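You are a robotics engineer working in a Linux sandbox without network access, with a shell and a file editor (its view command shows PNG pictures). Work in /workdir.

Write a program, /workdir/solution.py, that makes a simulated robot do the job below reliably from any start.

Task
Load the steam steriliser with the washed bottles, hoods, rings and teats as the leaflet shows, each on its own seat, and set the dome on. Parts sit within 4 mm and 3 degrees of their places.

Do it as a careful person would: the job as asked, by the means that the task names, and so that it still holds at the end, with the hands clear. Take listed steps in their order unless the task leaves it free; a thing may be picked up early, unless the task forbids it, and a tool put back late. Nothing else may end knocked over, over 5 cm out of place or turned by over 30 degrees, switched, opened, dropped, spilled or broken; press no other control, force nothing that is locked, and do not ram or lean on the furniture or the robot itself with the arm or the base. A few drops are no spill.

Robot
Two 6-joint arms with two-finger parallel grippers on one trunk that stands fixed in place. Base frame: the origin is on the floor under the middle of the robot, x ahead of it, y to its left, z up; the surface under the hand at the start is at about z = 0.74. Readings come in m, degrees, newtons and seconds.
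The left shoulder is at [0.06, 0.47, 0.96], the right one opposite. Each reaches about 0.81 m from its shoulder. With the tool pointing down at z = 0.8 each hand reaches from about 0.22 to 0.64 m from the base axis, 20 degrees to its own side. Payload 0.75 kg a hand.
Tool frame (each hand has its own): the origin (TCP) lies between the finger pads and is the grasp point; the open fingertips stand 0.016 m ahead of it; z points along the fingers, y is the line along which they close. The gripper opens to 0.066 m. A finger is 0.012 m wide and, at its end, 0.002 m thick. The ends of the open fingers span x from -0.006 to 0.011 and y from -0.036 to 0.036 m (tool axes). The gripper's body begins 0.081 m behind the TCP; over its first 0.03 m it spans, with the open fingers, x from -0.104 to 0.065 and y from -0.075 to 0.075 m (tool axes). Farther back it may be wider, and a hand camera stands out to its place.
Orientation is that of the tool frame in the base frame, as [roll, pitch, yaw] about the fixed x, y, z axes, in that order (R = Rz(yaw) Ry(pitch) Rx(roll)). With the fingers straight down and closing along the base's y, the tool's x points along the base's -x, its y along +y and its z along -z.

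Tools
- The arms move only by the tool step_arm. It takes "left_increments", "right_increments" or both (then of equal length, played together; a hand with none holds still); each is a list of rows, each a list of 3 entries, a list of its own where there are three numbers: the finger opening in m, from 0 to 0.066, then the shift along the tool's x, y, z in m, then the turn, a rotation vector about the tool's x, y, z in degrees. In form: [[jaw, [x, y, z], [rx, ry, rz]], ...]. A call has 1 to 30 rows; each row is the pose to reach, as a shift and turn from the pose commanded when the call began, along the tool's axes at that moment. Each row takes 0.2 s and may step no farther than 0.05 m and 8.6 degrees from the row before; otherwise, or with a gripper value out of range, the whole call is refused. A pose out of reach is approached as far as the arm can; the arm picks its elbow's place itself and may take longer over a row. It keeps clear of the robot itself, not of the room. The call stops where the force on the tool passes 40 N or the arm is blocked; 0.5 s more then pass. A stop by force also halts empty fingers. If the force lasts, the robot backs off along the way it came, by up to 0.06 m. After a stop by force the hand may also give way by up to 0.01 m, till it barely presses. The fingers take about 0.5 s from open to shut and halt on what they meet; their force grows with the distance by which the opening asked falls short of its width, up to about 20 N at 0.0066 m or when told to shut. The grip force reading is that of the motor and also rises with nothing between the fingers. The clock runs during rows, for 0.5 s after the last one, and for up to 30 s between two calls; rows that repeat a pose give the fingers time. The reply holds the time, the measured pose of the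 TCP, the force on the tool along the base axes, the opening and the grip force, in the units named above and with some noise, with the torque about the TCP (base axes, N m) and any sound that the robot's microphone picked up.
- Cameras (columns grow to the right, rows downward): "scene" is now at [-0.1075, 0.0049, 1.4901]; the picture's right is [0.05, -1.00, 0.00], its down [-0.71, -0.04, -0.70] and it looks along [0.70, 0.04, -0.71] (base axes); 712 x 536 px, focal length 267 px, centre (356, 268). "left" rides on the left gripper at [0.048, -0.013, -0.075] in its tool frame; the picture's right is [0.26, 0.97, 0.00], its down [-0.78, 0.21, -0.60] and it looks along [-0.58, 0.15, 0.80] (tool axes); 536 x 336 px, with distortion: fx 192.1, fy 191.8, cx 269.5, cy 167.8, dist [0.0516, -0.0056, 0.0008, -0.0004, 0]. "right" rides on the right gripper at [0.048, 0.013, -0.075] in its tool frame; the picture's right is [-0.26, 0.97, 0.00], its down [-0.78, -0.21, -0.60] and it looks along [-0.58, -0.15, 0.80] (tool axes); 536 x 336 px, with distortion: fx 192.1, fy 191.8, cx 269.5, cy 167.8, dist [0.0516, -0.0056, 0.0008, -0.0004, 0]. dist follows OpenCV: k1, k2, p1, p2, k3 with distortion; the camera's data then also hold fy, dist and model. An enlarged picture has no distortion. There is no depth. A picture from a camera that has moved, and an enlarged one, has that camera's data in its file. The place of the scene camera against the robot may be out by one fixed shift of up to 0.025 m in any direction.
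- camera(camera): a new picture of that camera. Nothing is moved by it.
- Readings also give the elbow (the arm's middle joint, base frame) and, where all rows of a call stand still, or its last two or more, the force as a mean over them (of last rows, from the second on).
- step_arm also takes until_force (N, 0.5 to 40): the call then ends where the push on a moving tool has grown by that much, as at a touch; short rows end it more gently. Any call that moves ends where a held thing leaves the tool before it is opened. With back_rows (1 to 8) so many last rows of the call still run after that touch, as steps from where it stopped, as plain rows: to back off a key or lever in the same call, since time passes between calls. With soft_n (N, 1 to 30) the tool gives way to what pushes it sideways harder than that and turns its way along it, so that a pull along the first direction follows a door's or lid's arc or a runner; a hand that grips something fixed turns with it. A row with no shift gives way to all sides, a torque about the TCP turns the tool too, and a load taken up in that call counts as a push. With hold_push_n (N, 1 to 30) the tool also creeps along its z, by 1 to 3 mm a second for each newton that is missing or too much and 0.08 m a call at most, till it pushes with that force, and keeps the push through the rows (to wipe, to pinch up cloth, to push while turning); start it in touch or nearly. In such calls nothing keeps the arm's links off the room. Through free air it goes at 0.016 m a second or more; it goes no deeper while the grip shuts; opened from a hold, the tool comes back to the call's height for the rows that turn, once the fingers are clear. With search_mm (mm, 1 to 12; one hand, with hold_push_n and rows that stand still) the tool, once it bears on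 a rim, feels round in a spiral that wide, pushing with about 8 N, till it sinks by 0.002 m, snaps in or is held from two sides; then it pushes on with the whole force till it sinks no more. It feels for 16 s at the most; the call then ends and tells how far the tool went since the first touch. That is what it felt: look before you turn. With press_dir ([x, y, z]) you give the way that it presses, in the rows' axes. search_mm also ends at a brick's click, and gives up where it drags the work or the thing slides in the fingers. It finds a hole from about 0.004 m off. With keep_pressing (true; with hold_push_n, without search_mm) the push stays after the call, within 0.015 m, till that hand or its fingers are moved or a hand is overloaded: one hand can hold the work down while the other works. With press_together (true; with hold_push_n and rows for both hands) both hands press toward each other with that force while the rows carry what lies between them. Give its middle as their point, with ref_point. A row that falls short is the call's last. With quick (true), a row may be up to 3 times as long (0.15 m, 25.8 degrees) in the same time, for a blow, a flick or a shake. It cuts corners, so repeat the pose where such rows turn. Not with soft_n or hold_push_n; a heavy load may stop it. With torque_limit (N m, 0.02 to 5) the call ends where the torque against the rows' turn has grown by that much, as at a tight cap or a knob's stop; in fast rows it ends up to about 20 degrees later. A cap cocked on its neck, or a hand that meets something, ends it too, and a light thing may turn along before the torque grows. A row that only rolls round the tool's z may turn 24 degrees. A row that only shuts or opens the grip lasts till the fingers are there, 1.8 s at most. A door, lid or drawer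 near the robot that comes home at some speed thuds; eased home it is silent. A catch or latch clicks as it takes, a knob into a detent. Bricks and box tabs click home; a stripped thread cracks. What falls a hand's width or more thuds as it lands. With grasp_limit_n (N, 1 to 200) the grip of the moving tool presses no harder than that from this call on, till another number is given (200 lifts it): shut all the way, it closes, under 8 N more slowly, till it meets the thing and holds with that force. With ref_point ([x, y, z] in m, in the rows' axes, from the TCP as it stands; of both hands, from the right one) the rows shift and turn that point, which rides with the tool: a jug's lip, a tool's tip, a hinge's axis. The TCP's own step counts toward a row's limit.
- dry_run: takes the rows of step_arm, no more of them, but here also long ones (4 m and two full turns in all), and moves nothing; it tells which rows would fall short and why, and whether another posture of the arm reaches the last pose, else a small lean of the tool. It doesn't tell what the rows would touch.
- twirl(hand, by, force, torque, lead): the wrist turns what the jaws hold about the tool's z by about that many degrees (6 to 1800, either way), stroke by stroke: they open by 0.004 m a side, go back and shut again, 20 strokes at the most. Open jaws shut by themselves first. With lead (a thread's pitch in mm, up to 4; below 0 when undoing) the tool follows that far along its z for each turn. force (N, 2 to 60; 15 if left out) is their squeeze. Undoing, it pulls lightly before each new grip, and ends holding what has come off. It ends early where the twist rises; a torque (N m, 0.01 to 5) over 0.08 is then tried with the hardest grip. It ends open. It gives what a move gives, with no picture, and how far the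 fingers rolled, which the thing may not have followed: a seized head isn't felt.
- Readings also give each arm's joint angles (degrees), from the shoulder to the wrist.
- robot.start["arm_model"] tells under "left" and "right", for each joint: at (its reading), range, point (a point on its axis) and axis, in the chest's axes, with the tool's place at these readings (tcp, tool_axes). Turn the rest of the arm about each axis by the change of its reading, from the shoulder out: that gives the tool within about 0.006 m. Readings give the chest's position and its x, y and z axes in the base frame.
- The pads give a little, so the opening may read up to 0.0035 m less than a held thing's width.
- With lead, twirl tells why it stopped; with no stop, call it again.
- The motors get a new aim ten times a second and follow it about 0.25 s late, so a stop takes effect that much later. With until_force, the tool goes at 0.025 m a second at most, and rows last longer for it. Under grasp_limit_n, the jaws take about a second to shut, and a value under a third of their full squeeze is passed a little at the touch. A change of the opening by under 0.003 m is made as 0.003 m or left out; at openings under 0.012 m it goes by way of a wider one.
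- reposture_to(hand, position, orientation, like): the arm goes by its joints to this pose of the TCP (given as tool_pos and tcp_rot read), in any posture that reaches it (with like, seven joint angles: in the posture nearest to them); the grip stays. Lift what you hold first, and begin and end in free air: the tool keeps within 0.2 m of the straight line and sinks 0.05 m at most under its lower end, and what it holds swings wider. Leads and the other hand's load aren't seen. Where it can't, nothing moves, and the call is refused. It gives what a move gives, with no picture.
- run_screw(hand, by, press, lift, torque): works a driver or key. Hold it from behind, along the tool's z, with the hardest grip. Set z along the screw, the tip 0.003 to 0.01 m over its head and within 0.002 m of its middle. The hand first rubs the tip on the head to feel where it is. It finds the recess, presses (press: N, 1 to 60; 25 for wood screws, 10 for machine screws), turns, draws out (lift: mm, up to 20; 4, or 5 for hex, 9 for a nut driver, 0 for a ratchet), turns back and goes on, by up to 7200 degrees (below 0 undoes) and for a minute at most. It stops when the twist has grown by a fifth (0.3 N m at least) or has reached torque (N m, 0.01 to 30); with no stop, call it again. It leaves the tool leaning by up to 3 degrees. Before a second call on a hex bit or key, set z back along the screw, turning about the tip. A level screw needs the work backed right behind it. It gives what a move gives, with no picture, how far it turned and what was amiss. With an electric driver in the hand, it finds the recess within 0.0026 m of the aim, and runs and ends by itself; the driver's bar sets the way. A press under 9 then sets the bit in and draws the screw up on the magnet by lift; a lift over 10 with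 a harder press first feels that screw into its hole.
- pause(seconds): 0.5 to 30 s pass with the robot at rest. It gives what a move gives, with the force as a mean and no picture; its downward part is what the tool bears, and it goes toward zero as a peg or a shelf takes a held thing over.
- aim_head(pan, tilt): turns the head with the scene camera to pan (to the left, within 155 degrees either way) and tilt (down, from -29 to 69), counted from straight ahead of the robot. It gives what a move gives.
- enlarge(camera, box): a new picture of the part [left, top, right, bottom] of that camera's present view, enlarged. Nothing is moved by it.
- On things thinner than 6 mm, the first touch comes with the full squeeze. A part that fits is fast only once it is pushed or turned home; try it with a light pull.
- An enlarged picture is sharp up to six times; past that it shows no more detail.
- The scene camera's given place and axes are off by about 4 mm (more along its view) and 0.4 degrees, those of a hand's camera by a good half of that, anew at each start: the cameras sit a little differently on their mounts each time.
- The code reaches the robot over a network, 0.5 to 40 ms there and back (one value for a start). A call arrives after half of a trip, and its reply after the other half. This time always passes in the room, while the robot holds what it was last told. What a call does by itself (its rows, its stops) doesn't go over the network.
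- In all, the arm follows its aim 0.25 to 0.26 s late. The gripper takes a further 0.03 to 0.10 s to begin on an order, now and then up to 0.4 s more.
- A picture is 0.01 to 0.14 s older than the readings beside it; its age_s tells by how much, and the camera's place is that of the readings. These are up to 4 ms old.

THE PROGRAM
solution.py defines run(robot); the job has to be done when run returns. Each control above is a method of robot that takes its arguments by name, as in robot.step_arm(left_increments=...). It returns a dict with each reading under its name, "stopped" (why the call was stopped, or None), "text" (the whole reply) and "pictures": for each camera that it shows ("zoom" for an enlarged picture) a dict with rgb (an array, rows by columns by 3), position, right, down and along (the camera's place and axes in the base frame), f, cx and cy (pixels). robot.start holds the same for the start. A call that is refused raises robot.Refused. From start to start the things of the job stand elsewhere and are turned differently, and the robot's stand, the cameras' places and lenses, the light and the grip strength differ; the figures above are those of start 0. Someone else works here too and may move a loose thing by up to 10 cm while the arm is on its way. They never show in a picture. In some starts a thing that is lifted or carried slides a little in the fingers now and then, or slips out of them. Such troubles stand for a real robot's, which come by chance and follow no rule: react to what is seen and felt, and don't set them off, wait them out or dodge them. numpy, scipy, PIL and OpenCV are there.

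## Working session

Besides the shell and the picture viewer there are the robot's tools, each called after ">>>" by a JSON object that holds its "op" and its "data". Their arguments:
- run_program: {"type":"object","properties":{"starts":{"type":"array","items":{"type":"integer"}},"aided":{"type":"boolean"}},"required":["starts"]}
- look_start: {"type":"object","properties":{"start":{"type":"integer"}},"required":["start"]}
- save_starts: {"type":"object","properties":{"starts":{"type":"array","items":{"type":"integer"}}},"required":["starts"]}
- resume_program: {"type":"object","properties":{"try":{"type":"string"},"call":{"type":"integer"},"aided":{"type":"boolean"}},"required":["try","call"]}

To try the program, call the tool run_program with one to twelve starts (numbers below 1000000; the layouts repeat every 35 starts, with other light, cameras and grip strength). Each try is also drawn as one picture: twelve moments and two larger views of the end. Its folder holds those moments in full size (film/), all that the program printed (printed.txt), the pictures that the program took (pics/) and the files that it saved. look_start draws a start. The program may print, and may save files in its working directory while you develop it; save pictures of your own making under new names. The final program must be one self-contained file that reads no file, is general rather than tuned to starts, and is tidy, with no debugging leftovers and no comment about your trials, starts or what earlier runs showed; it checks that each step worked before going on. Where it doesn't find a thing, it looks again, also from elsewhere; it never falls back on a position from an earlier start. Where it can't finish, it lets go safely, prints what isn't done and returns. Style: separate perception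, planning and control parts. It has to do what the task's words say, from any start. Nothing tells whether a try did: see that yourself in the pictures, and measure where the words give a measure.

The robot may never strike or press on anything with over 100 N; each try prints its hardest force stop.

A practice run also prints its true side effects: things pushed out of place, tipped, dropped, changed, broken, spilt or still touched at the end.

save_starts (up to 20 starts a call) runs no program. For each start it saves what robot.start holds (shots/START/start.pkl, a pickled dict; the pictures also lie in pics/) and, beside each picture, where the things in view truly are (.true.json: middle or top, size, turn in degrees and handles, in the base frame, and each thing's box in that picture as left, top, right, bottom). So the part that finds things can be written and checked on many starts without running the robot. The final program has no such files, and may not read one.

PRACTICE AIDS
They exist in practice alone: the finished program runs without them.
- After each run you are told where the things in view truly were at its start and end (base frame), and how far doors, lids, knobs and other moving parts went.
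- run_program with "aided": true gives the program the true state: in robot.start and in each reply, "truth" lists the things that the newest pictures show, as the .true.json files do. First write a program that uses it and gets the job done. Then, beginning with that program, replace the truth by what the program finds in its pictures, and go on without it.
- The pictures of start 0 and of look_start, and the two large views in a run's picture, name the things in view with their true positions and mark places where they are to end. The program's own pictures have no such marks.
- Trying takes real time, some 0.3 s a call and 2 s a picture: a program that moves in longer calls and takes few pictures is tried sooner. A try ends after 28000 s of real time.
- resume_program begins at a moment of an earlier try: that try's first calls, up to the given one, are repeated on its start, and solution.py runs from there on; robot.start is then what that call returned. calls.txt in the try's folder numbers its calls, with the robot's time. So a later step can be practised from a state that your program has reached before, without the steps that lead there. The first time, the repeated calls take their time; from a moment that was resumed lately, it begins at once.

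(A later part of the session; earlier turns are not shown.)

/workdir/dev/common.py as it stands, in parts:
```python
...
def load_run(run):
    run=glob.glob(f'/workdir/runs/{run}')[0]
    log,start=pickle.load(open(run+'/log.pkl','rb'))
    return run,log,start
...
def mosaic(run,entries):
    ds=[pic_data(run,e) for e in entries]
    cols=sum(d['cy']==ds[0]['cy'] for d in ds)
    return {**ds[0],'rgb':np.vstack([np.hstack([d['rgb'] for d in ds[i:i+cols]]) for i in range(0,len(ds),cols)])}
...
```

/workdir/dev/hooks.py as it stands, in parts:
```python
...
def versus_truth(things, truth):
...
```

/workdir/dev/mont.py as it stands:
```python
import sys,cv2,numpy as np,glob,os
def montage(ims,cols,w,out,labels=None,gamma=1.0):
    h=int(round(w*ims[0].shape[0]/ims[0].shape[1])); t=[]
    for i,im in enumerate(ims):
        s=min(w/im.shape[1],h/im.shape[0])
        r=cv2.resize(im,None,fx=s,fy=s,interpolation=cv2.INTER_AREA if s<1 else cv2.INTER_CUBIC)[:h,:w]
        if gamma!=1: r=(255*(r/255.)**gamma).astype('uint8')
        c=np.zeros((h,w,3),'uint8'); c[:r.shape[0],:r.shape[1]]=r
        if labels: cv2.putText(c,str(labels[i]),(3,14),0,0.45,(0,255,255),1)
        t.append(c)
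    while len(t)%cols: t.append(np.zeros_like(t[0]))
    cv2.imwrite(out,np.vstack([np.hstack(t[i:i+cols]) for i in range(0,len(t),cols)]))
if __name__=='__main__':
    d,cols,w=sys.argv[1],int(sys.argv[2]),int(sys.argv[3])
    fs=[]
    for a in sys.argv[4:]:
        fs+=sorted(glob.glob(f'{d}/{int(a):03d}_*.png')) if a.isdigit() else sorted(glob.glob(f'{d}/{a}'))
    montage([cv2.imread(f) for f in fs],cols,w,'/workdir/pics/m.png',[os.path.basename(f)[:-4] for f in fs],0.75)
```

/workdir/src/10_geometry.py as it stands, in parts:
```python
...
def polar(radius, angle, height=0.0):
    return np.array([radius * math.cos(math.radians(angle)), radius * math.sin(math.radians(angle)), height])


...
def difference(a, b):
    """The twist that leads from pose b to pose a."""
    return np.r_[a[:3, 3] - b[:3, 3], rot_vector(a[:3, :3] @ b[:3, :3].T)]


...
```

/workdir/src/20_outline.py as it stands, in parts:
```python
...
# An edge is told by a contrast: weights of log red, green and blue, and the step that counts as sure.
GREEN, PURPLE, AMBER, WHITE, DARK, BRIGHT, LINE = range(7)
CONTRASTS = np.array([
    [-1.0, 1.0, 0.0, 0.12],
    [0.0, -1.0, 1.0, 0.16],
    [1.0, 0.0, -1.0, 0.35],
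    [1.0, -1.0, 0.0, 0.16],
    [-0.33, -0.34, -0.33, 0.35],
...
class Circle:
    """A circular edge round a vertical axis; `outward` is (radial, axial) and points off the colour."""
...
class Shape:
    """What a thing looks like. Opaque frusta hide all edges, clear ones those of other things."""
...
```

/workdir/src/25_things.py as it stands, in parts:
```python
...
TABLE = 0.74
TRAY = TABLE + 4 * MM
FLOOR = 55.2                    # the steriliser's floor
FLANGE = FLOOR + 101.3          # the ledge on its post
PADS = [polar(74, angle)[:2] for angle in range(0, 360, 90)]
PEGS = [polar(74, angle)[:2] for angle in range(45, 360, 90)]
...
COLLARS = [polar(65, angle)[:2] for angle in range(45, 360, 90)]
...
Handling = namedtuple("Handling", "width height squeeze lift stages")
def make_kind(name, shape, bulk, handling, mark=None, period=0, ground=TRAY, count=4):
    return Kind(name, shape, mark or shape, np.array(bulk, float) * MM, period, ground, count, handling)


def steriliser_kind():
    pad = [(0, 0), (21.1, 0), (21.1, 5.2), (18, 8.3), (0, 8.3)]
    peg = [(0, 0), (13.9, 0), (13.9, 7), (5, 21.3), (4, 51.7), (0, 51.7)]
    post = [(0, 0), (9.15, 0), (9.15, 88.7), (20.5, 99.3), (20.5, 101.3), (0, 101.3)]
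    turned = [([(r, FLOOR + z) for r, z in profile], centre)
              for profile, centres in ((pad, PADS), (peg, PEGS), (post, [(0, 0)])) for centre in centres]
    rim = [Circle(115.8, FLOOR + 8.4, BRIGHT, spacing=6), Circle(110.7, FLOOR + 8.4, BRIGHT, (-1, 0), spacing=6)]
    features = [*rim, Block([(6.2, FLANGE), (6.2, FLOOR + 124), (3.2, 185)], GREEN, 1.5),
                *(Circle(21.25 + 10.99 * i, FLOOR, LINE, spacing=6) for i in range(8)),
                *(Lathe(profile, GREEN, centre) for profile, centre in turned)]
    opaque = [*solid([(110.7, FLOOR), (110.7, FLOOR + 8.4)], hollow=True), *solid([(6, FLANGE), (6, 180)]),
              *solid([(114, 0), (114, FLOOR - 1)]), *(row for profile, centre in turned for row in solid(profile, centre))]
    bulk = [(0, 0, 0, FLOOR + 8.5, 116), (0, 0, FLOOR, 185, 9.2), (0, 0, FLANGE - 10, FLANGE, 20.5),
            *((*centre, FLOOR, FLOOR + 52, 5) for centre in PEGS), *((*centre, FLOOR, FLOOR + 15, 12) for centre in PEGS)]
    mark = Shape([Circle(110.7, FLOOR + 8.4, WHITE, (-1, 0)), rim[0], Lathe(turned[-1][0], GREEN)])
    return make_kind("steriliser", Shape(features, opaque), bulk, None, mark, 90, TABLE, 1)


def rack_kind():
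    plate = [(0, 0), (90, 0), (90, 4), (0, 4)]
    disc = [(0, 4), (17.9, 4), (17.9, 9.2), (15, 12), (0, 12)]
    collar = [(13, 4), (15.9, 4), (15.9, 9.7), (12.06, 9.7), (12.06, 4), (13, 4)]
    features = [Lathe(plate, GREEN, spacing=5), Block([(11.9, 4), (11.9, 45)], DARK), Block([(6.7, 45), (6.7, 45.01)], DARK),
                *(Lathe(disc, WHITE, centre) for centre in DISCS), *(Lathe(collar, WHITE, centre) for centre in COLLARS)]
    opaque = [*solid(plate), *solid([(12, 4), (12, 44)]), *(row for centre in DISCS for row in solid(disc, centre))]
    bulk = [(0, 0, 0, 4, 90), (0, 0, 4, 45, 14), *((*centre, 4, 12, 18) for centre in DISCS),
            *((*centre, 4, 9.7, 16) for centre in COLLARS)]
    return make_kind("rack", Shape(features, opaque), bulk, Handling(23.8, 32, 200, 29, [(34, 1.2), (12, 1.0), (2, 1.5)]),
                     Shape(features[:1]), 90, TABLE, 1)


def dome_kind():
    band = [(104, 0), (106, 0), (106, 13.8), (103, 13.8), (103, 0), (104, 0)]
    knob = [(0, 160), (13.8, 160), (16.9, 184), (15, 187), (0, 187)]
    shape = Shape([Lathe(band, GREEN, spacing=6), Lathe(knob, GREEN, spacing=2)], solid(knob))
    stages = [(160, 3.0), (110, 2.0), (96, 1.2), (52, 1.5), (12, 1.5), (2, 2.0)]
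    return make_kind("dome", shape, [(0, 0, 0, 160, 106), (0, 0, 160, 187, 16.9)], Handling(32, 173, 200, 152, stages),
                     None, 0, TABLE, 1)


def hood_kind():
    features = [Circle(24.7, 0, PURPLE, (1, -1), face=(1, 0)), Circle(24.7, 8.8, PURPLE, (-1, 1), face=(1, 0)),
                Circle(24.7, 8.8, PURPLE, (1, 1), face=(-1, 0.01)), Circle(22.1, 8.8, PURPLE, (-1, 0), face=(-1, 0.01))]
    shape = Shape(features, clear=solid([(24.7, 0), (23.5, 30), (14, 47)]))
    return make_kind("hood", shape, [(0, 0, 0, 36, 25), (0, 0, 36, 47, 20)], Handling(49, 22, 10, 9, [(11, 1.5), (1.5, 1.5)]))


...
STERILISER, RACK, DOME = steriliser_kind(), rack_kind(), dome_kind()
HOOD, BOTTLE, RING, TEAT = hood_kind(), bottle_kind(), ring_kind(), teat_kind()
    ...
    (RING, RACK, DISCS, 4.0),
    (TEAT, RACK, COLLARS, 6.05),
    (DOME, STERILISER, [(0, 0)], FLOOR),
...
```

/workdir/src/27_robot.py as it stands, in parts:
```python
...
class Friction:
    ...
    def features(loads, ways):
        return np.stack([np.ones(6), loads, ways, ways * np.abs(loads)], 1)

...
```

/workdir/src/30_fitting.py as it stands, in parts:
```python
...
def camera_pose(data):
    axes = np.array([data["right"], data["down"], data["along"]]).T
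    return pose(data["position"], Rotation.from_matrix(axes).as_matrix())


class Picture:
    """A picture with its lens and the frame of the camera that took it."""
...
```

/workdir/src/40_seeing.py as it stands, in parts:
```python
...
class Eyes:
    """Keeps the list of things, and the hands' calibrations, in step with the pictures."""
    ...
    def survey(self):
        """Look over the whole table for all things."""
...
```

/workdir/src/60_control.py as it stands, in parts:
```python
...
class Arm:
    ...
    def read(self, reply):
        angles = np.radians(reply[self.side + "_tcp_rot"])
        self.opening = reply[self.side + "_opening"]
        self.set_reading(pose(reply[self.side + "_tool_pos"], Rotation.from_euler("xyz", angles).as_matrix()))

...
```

View /workdir/pics/m.png

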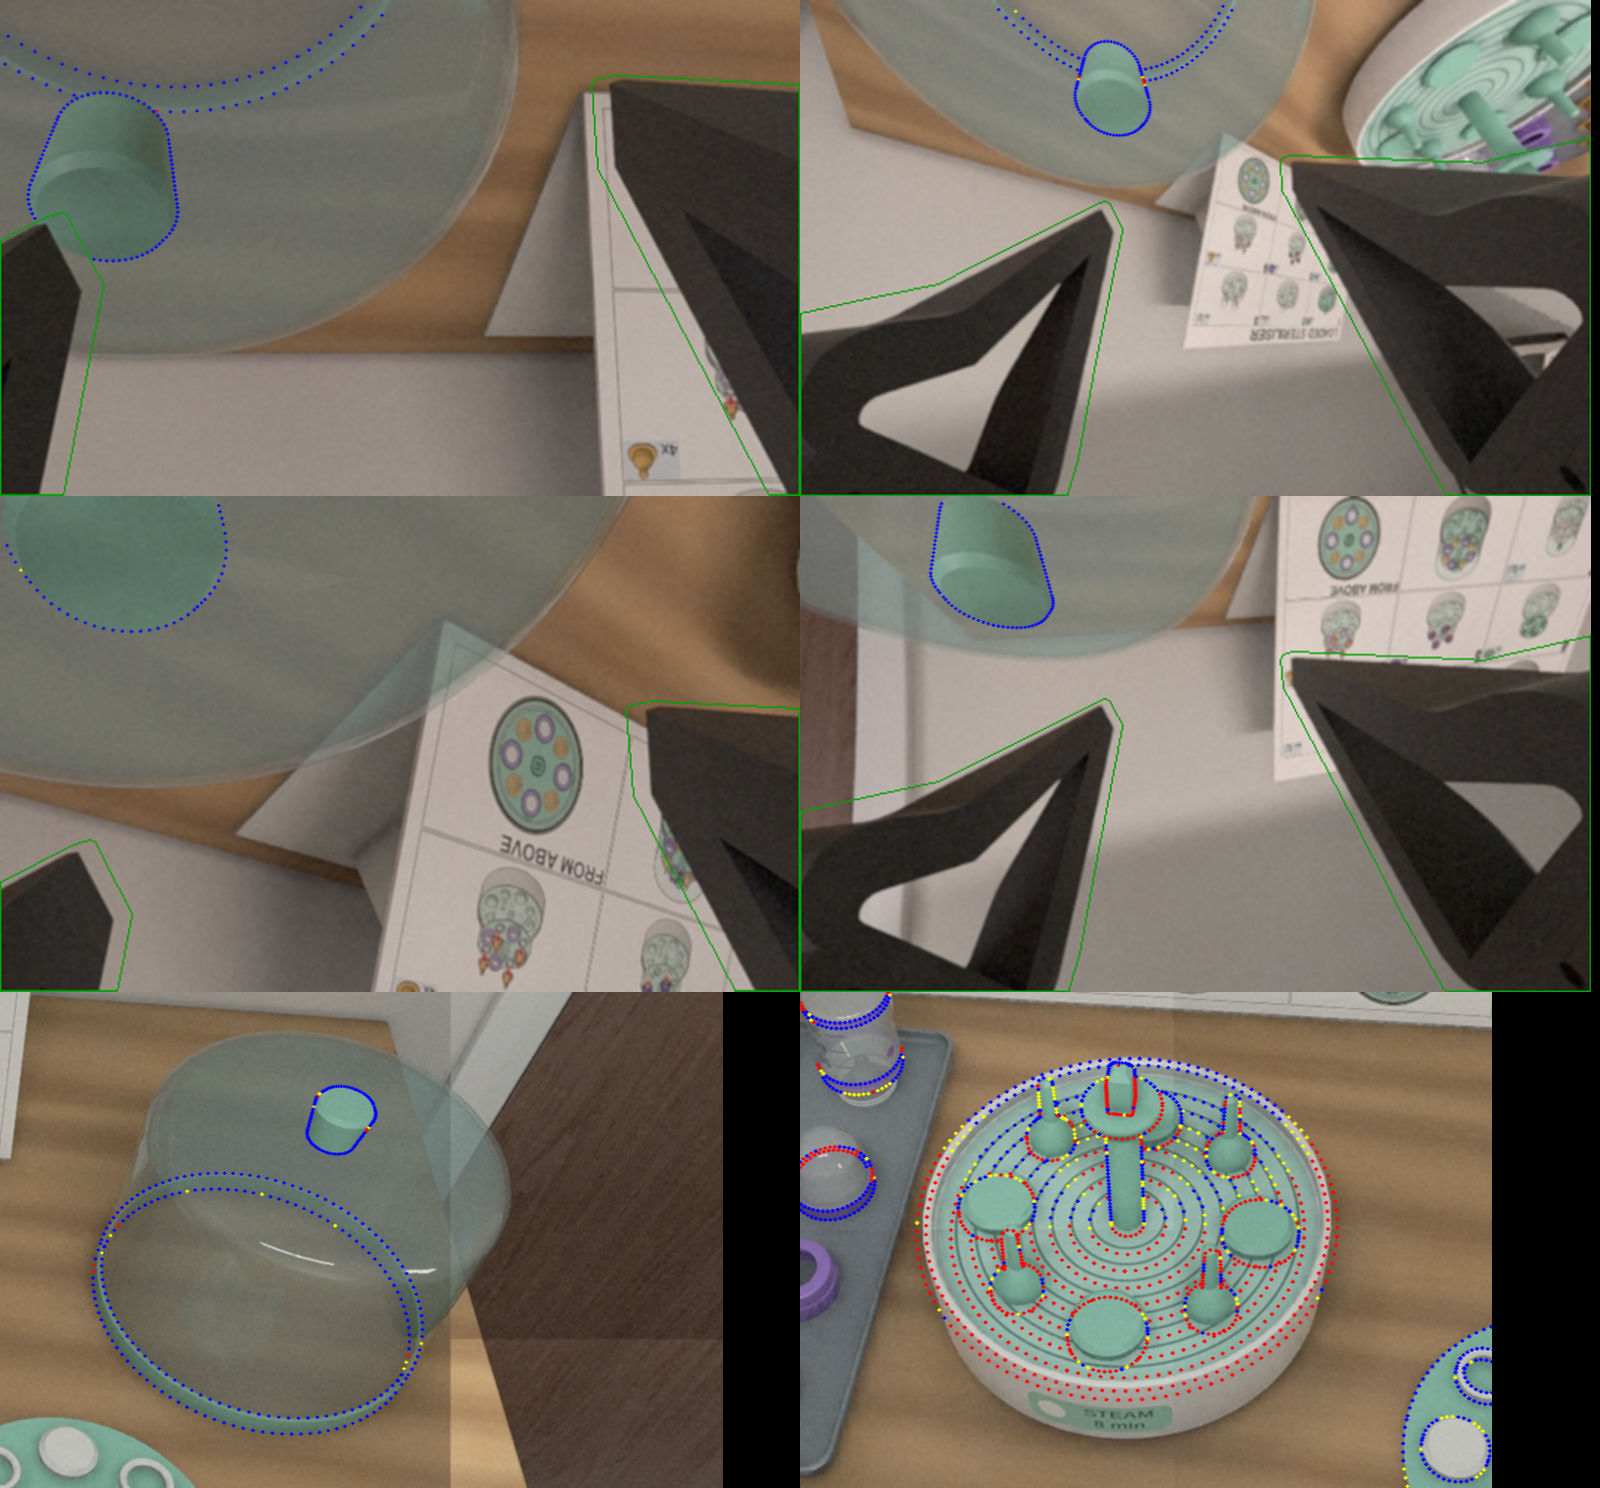

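```bash
cd /workdir; python3 - <<'EOF'
s=open('/workdir/src/25_things.py').read()
for a,b in [("FLOOR = 55.2 ","FLOOR = 60.2 "),("FLOOR + 101.3 ","FLOOR + 98.0  "),("polar(74,","polar(71.43,"),
("[(0, 0), (21.1, 0), (21.1, 5.2), (18, 8.3), (0, 8.3)]","[(0, 0), (20.38, 0), (20.38, 5.1), (17.3, 8.1), (0, 8.1)]"),
("[(0, 0), (13.9, 0), (13.9, 7), (5, 21.3), (4, 51.7), (0, 51.7)]","[(0, 0), (13.44, 0), (13.44, 7.2), (4.85, 20.5), (3.9, 50), (0, 50)]"),
("[(0, 0), (9.15, 0), (9.15, 88.7), (20.5, 99.3), (20.5, 101.3), (0, 101.3)]","[(0, 0), (8.8, 0), (8.8, 85.7), (19.83, 96), (19.83, 98), (0, 98)]"),
("115.8, FLOOR + 8.4","111.97, FLOOR + 8"),("110.7, FLOOR + 8.4","107.07, FLOOR + 8"),("(110.7, FLOOR)","(107.07, FLOOR)"),
("[(6.2, FLANGE), (6.2, FLOOR + 124), (3.2, 185)]","[(6, FLANGE), (6, FLOOR + 120), (3, FLOOR + 125)]"),("21.25 + 10.99 * i","20.5 + 10.61 * i"),
("(114, 0), (114, FLOOR - 1)","(110, 0), (110, FLOOR - 1)"),
("(0, 0, 0, FLOOR + 8.5, 116), (0, 0, FLOOR, 185, 9.2), (0, 0, FLANGE - 10, FLANGE, 20.5)","(0, 0, 0, FLOOR + 8, 116), (0, 0, FLOOR, 185, 8.8), (0, 0, FLOOR, FLANGE, 20)"),
("FLOOR + 52, 5","FLOOR + 50, 5"),
("(17.9, 9.2), (15, 12)","(17.9, 9), (15.1, 12)"),("(15.9, 9.7), (12.06, 9.7), (12.06, 4)","(15.93, 9.6), (12, 9.6), (12, 4)"),("(15.9, 4)","(15.93, 4)"),
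("[(104, 0), (106, 0), (106, 13.8), (103, 13.8), (103, 0), (104, 0)]","[(104, 0), (105.8, 0), (105.8, 14), (102.8, 14), (102.8, 0), (104, 0)]"),
("[(0, 160), (13.8, 160), (16.9, 184), (15, 187), (0, 187)]","[(0, 160), (13.65, 160), (16.7, 184), (15, 187), (0, 187)]"),
("Circle(24.7, 8.8, PURPLE, (1, 1), face=(-1, 0.01)), Circle(22.1, 8.8, PURPLE, (-1, 0), face=(-1, 0.01))]","Circle(24.7, 8.8, LILAC, (1, 1), spacing=6, face=(-1, 0.01)),\n                Circle(22.1, 8.8, LILAC, (-1, 0), spacing=6, face=(-1, 0.01))]"),
("(TEAT, RACK, COLLARS, 6.05)","(TEAT, RACK, COLLARS, 6.0)"),
]:
    assert a in s,a
    s=s.replace(a,b)
s=s.replace('''    return make_kind("hood", shape, [(0, 0, 0, 36, 25), (0, 0, 36, 47, 20)], Handling(49, 22, 10, 9, [(11, 1.5), (1.5, 1.5)]))''','''    return make_kind("hood", shape, [(0, 0, 0, 36, 25), (0, 0, 36, 47, 20)], Handling(49, 22, 10, 9, [(11, 1.5), (1.5, 1.5)]),
                     Shape(features[:2]))''')
open('/workdir/src/25_things.py','w').write(s)
s=open('/workdir/src/20_outline.py').read()
s=s.replace("GREEN, PURPLE, AMBER, WHITE, DARK, BRIGHT, LINE = range(7)","GREEN, PURPLE, LILAC, AMBER, WHITE, DARK, BRIGHT, LINE = range(8)").replace("    [0.0, -1.0, 1.0, 0.16],\n","    [0.0, -1.0, 1.0, 0.16],\n    [0.0, -1.0, 1.0, 0.08],\n")
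open('/workdir/src/20_outline.py','w').write(s)
EOF
cat > dev/t1.py <<'EOF'
exec(open('dev/common.py').read())
for r in (0,3,11,14):
    run,log,start=load_run(f'007_start{r}')
    d=mosaic(run,[e for e in log if e[2]=='enlarge'])
    class R: pass
    R.start=start
    e=Eyes(R,[]); e.scene_picture=lambda pts:Picture(d,e.scene_camera)
    t=time.time(); p=e.survey(); print(time.time()-t,len(e.things),difference(e.scene_camera.place,camera_pose(d)))
    if r in(0,14): versus_truth(e.things,start['truth'])
    else:
        S=e.things[0].position
    if r==3:
        cam=e.scene_camera.place
        for u,v in [(1170,328),(1710,360)]:
            ray=cam[:3,:3]@[*((np.array([u,v])-p.centre)/p.focal),1]; print(cam[:3,3]+ray*(TABLE-cam[2,3])/ray[2]-S)
        for u,v in [(700,715),(2000,865)]:
            ray=cam[:3,:3]@[*((np.array([u,v])-p.centre)/p.focal),1]; print(cam[:3,3]+ray*(.83-cam[2,3])/ray[2])
EOF
python3 dev/t1.py
```

```text
4.386664390563965 19 [-0.0019  0.0043 -0.0037 -0.3381 -0.1478  0.0221]
world offset [2.5 6.5]
   steriliser [0.4785 0.0565 0.74  ] err [0. 0.] yaw -0.1 0.0
   dome [ 0.5882 -0.3086  0.74  ]
   rack [ 0.3981 -0.1784  0.74  ] err [-0.3  0.1] yaw -0.0 0.0
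   ring [0.4412 0.4684 0.744 ] err [ 0.8 -0. ] yaw 0.0 4.0
   ring [0.4462 0.3946 0.744 ] err [0.7 0.1] yaw 0.0 4.0
   ring [0.4511 0.3208 0.744 ] err [0.6 0.3] yaw 0.0 4.0
   ring [0.456  0.2469 0.744 ] err [  5.5 -73.6] yaw 0.0 4.0
   teat [0.3883 0.2425 0.744 ] err [  5.9 -74. ] yaw 0.0 4.0
   teat [0.3735 0.464  0.744 ] err [1.  0.5] yaw 0.0 4.0
   teat [0.3833 0.3163 0.744 ] err [ 0.8 -0.2] yaw 0.0 4.0
   teat [0.3783 0.3902 0.744 ] err [ 0.8 -0.3] yaw 0.0 4.0
   bottle [0.6121 0.2574 0.744 ] err [ 0.6 -0.1] yaw 0.0 184.0
   bottle [0.5972 0.479  0.744 ] err [ 0.8 -0.5] yaw 0.0 184.0
   bottle [0.6071 0.3313 0.744 ] err [ 0.7 -0.2] yaw 0.0 184.0
   bottle [0.6022 0.4052 0.744 ] err [ 0.7 -0.3] yaw 0.0 184.0
   hood [0.5201 0.3996 0.744 ] err [0.6 0.1] yaw 0.0 4.0
   hood [0.5299 0.252  0.744 ] err [ 0.4 -0.5] yaw 0.0 4.0
   hood [0.5151 0.4735 0.744 ] err [ 0.6 -0. ] yaw 0.0 4.0
   hood [0.525  0.3258 0.744 ] err [ 0.5 -0.7] yaw 0.0 4.0
4.940619230270386 19 [-0.0006 -0.0047 -0.0068  0.3695 -0.0452 -0.0001]
[0.2141 0.2038 0.    ]
[ 0.2293 -0.2199  0.    ]
[0.1767 0.4482 0.83  ]
[ 0.1765 -0.2461  0.83  ]
4.502943992614746 19 [ 0.003   0.0029 -0.0073 -0.226   0.2367 -0.0005]
4.61688494682312 19 [-0.0063  0.0036 -0.0119 -0.2781 -0.481   0.0012]
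world offset [-10.1  16.6]
   steriliser [0.4659 0.1166 0.74  ] err [0. 0.] yaw -0.2 0.0
   dome [ 0.575  -0.2486  0.74  ]
   rack [ 0.3819 -0.1069  0.74  ] err [-1.   0.5] yaw 0.5 1.0
   ring [0.4277 0.3848 0.744 ] err [0.8 0.1] yaw 0.0 0.0
   ring [0.428  0.4587 0.744 ] err [1.  0.1] yaw 0.0 0.0
   ring [0.4276 0.3107 0.744 ] err [  0.6 -73.9] yaw 0.0 0.0
   ring [0.4281 0.5328 0.744 ] err [1.2 0.2] yaw 0.0 0.0
   teat [0.3599 0.459  0.744 ] err [1.  0.3] yaw 0.0 0.0
   teat [0.3598 0.385  0.744 ] err [0.9 0.4] yaw 0.0 0.0
   teat [0.3601 0.5329 0.744 ] err [1.2 0.3] yaw 0.0 0.0
   teat [0.3596 0.311  0.744 ] err [  0.7 -73.6] yaw 0.0 0.0
   bottle [0.5845 0.5325 0.744 ] err [ 1.6 -0.2] yaw 0.0 180.0
   bottle [0.5844 0.4583 0.744 ] err [ 1.5 -0.3] yaw 0.0 180.0
   bottle [0.584  0.3103 0.744 ] err [ 1.1 -0.4] yaw 0.0 180.0
   bottle [0.5842 0.3843 0.744 ] err [ 1.3 -0.3] yaw 0.0 180.0
   hood [0.5016 0.3105 0.744 ] err [ 0.7 -0.1] yaw 0.0 0.0
   hood [0.502  0.4586 0.744 ] err [ 1.1 -0.1] yaw 0.0 0.0
   hood [0.5022 0.5326 0.744 ] err [ 1.3 -0. ] yaw 0.0 0.0
   hood [0.5018 0.3845 0.744 ] err [ 0.9 -0.1] yaw 0.0 0.0
```

```bash
cd /workdir && ls -la . src dev && cat src/00_head.py src/10_geometry.py src/20_outline.py
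```

```text
.:
total 92
drwxr-xr-x  9 agent agent  4096 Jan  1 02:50 .
drwxr-xr-x 22 root  root   4096 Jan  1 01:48 ..
drwxr-xr-x  2 agent agent  4096 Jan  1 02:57 dev
drwxr-xr-x  3 agent agent  4096 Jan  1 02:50 old
drwxr-xr-x  2 agent agent  4096 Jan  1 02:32 pics
drwxr-xr-x 11 agent agent  4096 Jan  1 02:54 runs
drwxr-xr-x 22 agent agent  4096 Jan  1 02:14 shots
-rw-r--r--  1 agent agent 54373 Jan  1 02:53 solution.py
drwxr-xr-x  2 agent agent  4096 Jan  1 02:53 src
drwxr-xr-x  3 agent agent  4096 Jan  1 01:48 start0

dev:
total 100
drwxr-xr-x 2 agent agent 4096 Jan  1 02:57 .
drwxr-xr-x 9 agent agent 4096 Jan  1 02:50 ..
-rw-r--r-- 1 agent agent  553 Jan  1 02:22 a1.py
-rw-r--r-- 1 agent agent  852 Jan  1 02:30 a2.py
-rw-r--r-- 1 agent agent 2416 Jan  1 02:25 base.py
-rw-r--r-- 1 agent agent  292 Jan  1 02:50 build.py
-rw-r--r-- 1 agent agent 3163 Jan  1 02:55 common.py
-rw-r--r-- 1 agent agent 1125 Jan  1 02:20 e1.py
-rw-r--r-- 1 agent agent 2312 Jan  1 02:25 e2.py
-rw-r--r-- 1 agent agent 1241 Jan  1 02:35 e3.py
-rw-r--r-- 1 agent agent  419 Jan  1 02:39 f0.py
-rw-r--r-- 1 agent agent  458 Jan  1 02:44 f1.py
-rw-r--r-- 1 agent agent 2895 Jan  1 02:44 f2.py
-rw-r--r-- 1 agent agent 1857 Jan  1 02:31 g1.py
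-rw-r--r-- 1 agent agent 3053 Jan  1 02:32 g2.py
-rw-r--r-- 1 agent agent 3644 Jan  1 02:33 g3.py
-rw-r--r-- 1 agent agent 2226 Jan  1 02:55 g4.py
-rw-r--r-- 1 agent agent 3168 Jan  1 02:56 g5.py
-rw-r--r-- 1 agent agent 2383 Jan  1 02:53 hooks.py
-rw-r--r-- 1 agent agent 2188 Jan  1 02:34 k1.py
-rw-r--r-- 1 agent agent 2879 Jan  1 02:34 k2.py
-rw-r--r-- 1 agent agent 2104 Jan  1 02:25 kin.py
-rw-r--r-- 1 agent agent 1029 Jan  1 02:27 mont.py
-rw-r--r-- 1 agent agent  839 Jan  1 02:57 t1.py
-rw-r--r-- 1 agent agent  794 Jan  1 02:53 x1.py

src:
total 72
drwxr-xr-x 2 agent agent  4096 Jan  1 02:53 .
drwxr-xr-x 9 agent agent  4096 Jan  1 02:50 ..
-rw-r--r-- 1 agent agent   523 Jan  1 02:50 00_head.py
-rw-r--r-- 1 agent agent  2828 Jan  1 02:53 10_geometry.py
-rw-r--r-- 1 agent agent  8006 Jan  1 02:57 20_outline.py
-rw-r--r-- 1 agent agent  6787 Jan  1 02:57 25_things.py
-rw-r--r-- 1 agent agent  9541 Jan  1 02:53 27_robot.py
-rw-r--r-- 1 agent agent 11855 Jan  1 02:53 30_fitting.py
-rw-r--r-- 1 agent agent  6375 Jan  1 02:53 40_seeing.py
-rw-r--r-- 1 agent agent  5387 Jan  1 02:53 60_control.py
"""Load the steam steriliser as its leaflet shows: hoods, bottles, upper rack, rings, teats, dome.

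Perception fits the edges of known shapes to the pictures; planning chooses grips and routes by
reach and clearance; control makes up for the joints' friction and for the error of their readings.
Poses are 4 x 4 matrices, lengths are in m (shapes in mm) and angles in degrees.
"""
import itertools
import math
from collections import namedtuple

import cv2
import numpy as np
from scipy.spatial.transform import Rotation


# =====================================================================================
# Geometry
# =====================================================================================

MM = 0.001
UP = np.array([0.0, 0.0, 1.0])


def norm(vector):
    return float(np.linalg.norm(vector))


def wrap(angle, period=360.0):
    return (angle + period / 2) % period - period / 2


def polar(radius, angle, height=0.0):
    return np.array([radius * math.cos(math.radians(angle)), radius * math.sin(math.radians(angle)), height])


def bearing(vector):
    return math.degrees(math.atan2(vector[1], vector[0]))


def rot(vector):
    """Rotation matrix of a rotation vector."""
    return cv2.Rodrigues(np.radians(np.asarray(vector, float)))[0]


def rot_vector(matrix):
    return np.degrees(Rotation.from_matrix(matrix).as_rotvec())


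def pose(position=(0, 0, 0), rotation=None):
    matrix = np.eye(4)
    matrix[:3, 3] = position
    if rotation is not None:
        matrix[:3, :3] = rotation
    return matrix


def upright(position, yaw=0.0):
    return pose(position, rot([0, 0, yaw]))


def inverse(matrix):
    return pose(-matrix[:3, :3].T @ matrix[:3, 3], matrix[:3, :3].T)


def apply(matrix, points):
    return np.asarray(points) @ matrix[:3, :3].T + matrix[:3, 3]


def raised(matrix, height):
    return pose(matrix[:3, 3] + height * UP, matrix[:3, :3])


def twisted(matrix, change):
    """The pose after a shift and a turn about its own origin, both in the outer frame's axes."""
    return pose(matrix[:3, 3] + change[:3], rot(change[3:]) @ matrix[:3, :3])


def difference(a, b):
    """The twist that leads from pose b to pose a."""
    return np.r_[a[:3, 3] - b[:3, 3], rot_vector(a[:3, :3] @ b[:3, :3].T)]


def doubt(shift=0.0, height=0.0, tilt=0.0, yaw=0.0):
    """Columns of the twists by which a pose may be off, at one standard deviation (mm, degrees)."""
    spreads = np.array([shift * MM, shift * MM, height * MM, tilt, tilt, yaw])
    return np.diag(spreads)[:, spreads > 0]


def tilt_of(matrix):
    return math.degrees(math.acos(np.clip(matrix[2, 2], -1, 1)))


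def levelled(matrix):
    """The pose turned by the least angle that makes its z axis point up."""
    axis = np.cross(matrix[:3, 2], UP)
    return twisted(matrix, np.r_[0, 0, 0, axis / max(norm(axis), 1e-9) * tilt_of(matrix)])


class Frame:
    """A pose that may ride on another frame."""

    def __init__(self, local, parent=None):
        self.local, self.parent = local, parent

    @property
    def place(self):
        return self.local if self.parent is None else self.parent.place @ self.local

    @property
    def position(self):
        return self.place[:3, 3]

    def attach(self, parent):
        self.local = self.place if parent is None else inverse(parent.place) @ self.place
        self.parent = parent


# =====================================================================================
# Shapes: the edges that a thing shows to a camera, and what it hides
# =====================================================================================

# An edge is told by a contrast: weights of log red, green and blue, and the step that counts as sure.
GREEN, PURPLE, LILAC, AMBER, WHITE, DARK, BRIGHT, LINE = range(8)
CONTRASTS = np.array([
    [-1.0, 1.0, 0.0, 0.12],
    [0.0, -1.0, 1.0, 0.16],
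    [0.0, -1.0, 1.0, 0.08],
    [1.0, 0.0, -1.0, 0.35],
    [1.0, -1.0, 0.0, 0.16],
    [-0.33, -0.34, -0.33, 0.35],
    [0.33, 0.34, 0.33, 0.25],
    [0.33, 0.34, 0.33, 0.10],
])
Edges = namedtuple("Edges", "points tangents outward kinds facing")


def revolve(radial, axial, angles):
    return np.stack(np.broadcast_arrays(radial * np.cos(angles), radial * np.sin(angles), axial), -1)


def spread(length, spacing):
    count = max(1, int(length / spacing + 0.5))
    return (np.arange(count) + 0.5) / count


class Circle:
    """A circular edge round a vertical axis; `outward` is (radial, axial) and points off the colour."""

    def __init__(self, radius, height, kind, outward=(1, 0), centre=(0, 0), spacing=3, face=(0, 1)):
        angles = 2 * np.pi * spread(2 * np.pi * radius, spacing)
        self.points = (revolve(radius, height, angles) + [*centre, 0]) * MM
        self.tangents = revolve(1.0, 0.0, angles + np.pi / 2)
        self.outward = revolve(*outward, angles)
        self.face = revolve(*face, angles)
        self.kinds = np.full(len(angles), kind)

    def edges(self, eye):
        facing = np.sum(self.face * (eye - self.points), 1) > 0
        return Edges(self.points, self.tangents, self.outward, self.kinds, facing)


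class Lathe:
    """Outline of a turned shape. The profile (radius, height in mm) runs outward, up and inward."""

    def __init__(self, profile, kind, centre=(0, 0), spacing=3):
        self.profile = np.array(profile, float) * MM
        self.centre = np.array([*centre, 0.0]) * MM
        self.kind = kind
        steps = np.diff(self.profile, axis=0)
        lengths = np.linalg.norm(steps, axis=1)
        normals = np.c_[steps[:, 1], -steps[:, 0]] / lengths[:, None]
        corners = []
        for i in range(1, len(steps)):
            if steps[i - 1, 0] * steps[i, 1] > steps[i - 1, 1] * steps[i, 0]:
                angles = 2 * np.pi * spread(2 * np.pi * self.profile[i, 0], spacing * MM)
                corners.append([revolve(*self.profile[i], angles), revolve(1.0, 0.0, angles + np.pi / 2),
                                revolve(*normals[i - 1], angles), revolve(*normals[i], angles)])
        self.corners = [np.concatenate(column) for column in zip(*corners)]
        self.walls = np.array([[*(self.profile[i] + share * steps[i]), *normals[i], side]
                               for i in np.flatnonzero(normals[:, 0] > 0.05)
                               for share in spread(lengths[i], spacing * MM) for side in (-1, 1)])

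    def edges(self, eye):
        eye = eye - self.centre
        points, tangents, before, after = self.corners
        grazed = (np.sum(before * (eye - points), 1) > 0) != (np.sum(after * (eye - points), 1) > 0)
        radius, height, radial, axial, side = self.walls.T
        cosine = (radial * radius - axial * (eye[2] - height)) / (radial * max(math.hypot(*eye[:2]), 1e-6))
        angles = math.atan2(eye[1], eye[0]) + side * np.arccos(np.clip(cosine, -1, 1))
        points = np.r_[points, revolve(radius, height, angles)] + self.centre
        return Edges(points, np.r_[tangents, revolve(-axial, radial, angles)],
                     np.r_[before + after, revolve(radial, axial, angles)],
                     np.full(len(points), self.kind), np.r_[grazed, np.abs(cosine) < 0.95])


class Block:
    """Outline of a square shape. The profile is (half width, height) in mm, from the bottom up."""

    def __init__(self, profile, kind, spacing=2):
        self.kind = kind
        profile = np.array([(0, profile[0][1]), *profile, (0, profile[-1][1])], float)
        steps = np.diff(profile, axis=0)
        normals = np.c_[steps[:, 1], -steps[:, 0]] / np.linalg.norm(steps, axis=1, keepdims=True)
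        rows = []
        for side in np.arange(4) * np.pi / 2:
            def corner(level, turn):
                return revolve(profile[level, 0] * math.sqrt(2), profile[level, 1], side + turn * np.pi / 4)

            for i in range(1, len(profile) - 1):
                face = revolve(*normals[i], side)
                rows.append([corner(i, -1), corner(i, 1), revolve(*normals[i - 1], side), face])
                if i < len(profile) - 2:
                    rows.append([corner(i, 1), corner(i + 1, 1), face, revolve(*normals[i], side + np.pi / 2)])
        self.samples = np.array([[(start + share * (end - start)) * MM, (end - start) / norm(end - start), one, other]
                                 for start, end, one, other in rows for share in spread(norm(end - start), spacing)])

    def edges(self, eye):
        points, tangents, one, other = np.moveaxis(self.samples, 1, 0)
        grazed = (np.sum(one * (eye - points), 1) > 0) != (np.sum(other * (eye - points), 1) > 0)
        return Edges(points, tangents, one + other, np.full(len(points), self.kind), grazed)


class Wire:
    """Straight edges, each given as (start, end, outward) in mm."""

    def __init__(self, segments, kind, spacing=1.5):
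        self.kind = kind
        self.samples = np.array([[(start + share * (end - start)) * MM, (end - start) / norm(end - start), outward]
                                 for start, end, outward in np.array(segments, float)
                                 for share in spread(norm(end - start), spacing)])

    def edges(self, eye):
        points, tangents, outward = np.moveaxis(self.samples, 1, 0)
        return Edges(points, tangents, outward, np.full(len(points), self.kind), np.ones(len(points), bool))


def solid(profile, centre=(0, 0), hollow=False):
    """Rows (x, y, z0, z1, r0, r1, hollow) of the cone frusta under a profile."""
    return [[*centre, z0, z1, r0, r1, hollow] for (r0, z0), (r1, z1) in zip(profile, profile[1:]) if z1 > z0]


def hidden_by(frusta, points, eye):
    """Which of the points cannot be seen from the eye for the frusta."""
    x, y, z0, z1, r0, r1, hollow = frusta.T[:, None, :]
    ray = eye - points
    rise = np.where(np.abs(ray[:, 2:]) < 1e-9, 1e-9, ray[:, 2:])
    skin = 1.5 * MM / np.linalg.norm(ray, axis=1, keepdims=True)
    enter, leave = np.sort([(z0 - points[:, 2:]) / rise, (z1 - points[:, 2:]) / rise], axis=0)
    enter, leave = np.maximum(enter, skin), np.minimum(leave, 1.0)
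    slope = (r1 - r0) / (z1 - z0)
    radius = r0 + slope * (points[:, 2:] - z0) - 0.4 * MM * (1 - hollow)
    dx, dy = points[:, :1] - x, points[:, 1:2] - y
    a = ray[:, :1] ** 2 + ray[:, 1:2] ** 2 - (slope * rise) ** 2
    b = dx * ray[:, :1] + dy * ray[:, 1:2] - radius * slope * rise
    nearest = np.clip(-b / np.where(a > 1e-12, a, 1e-12), enter, leave)
    depth = np.array([(a * t + 2 * b) * t + dx**2 + dy**2 - radius**2 for t in (enter, nearest, leave)])
    return ((enter < leave) & (depth.min(0) < 0) & ((hollow == 0) | (depth.max(0) > 0))).any(1)


class Shape:
    """What a thing looks like. Opaque frusta hide all edges, clear ones those of other things."""

    def __init__(self, features, opaque=(), clear=()):
        self.features = features
        self.opaque, self.body = (np.array(rows, float).reshape(-1, 7) * ([MM] * 6 + [1])
                                  for rows in (opaque, [*opaque, *clear]))
        points = np.r_[self.edges(np.array([1.0, 0.0, 1.0])).points, self.body[:, [4, 1, 2]], self.body[:, [5, 1, 3]]]
        self.middle = (points[:, 2].min() + points[:, 2].max()) / 2 * UP
        self.radius = np.linalg.norm(points - self.middle, axis=1).max()

    def edges(self, eye):
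        return Edges(*(np.concatenate(column) for column in zip(*(each.edges(eye) for each in self.features))))
```

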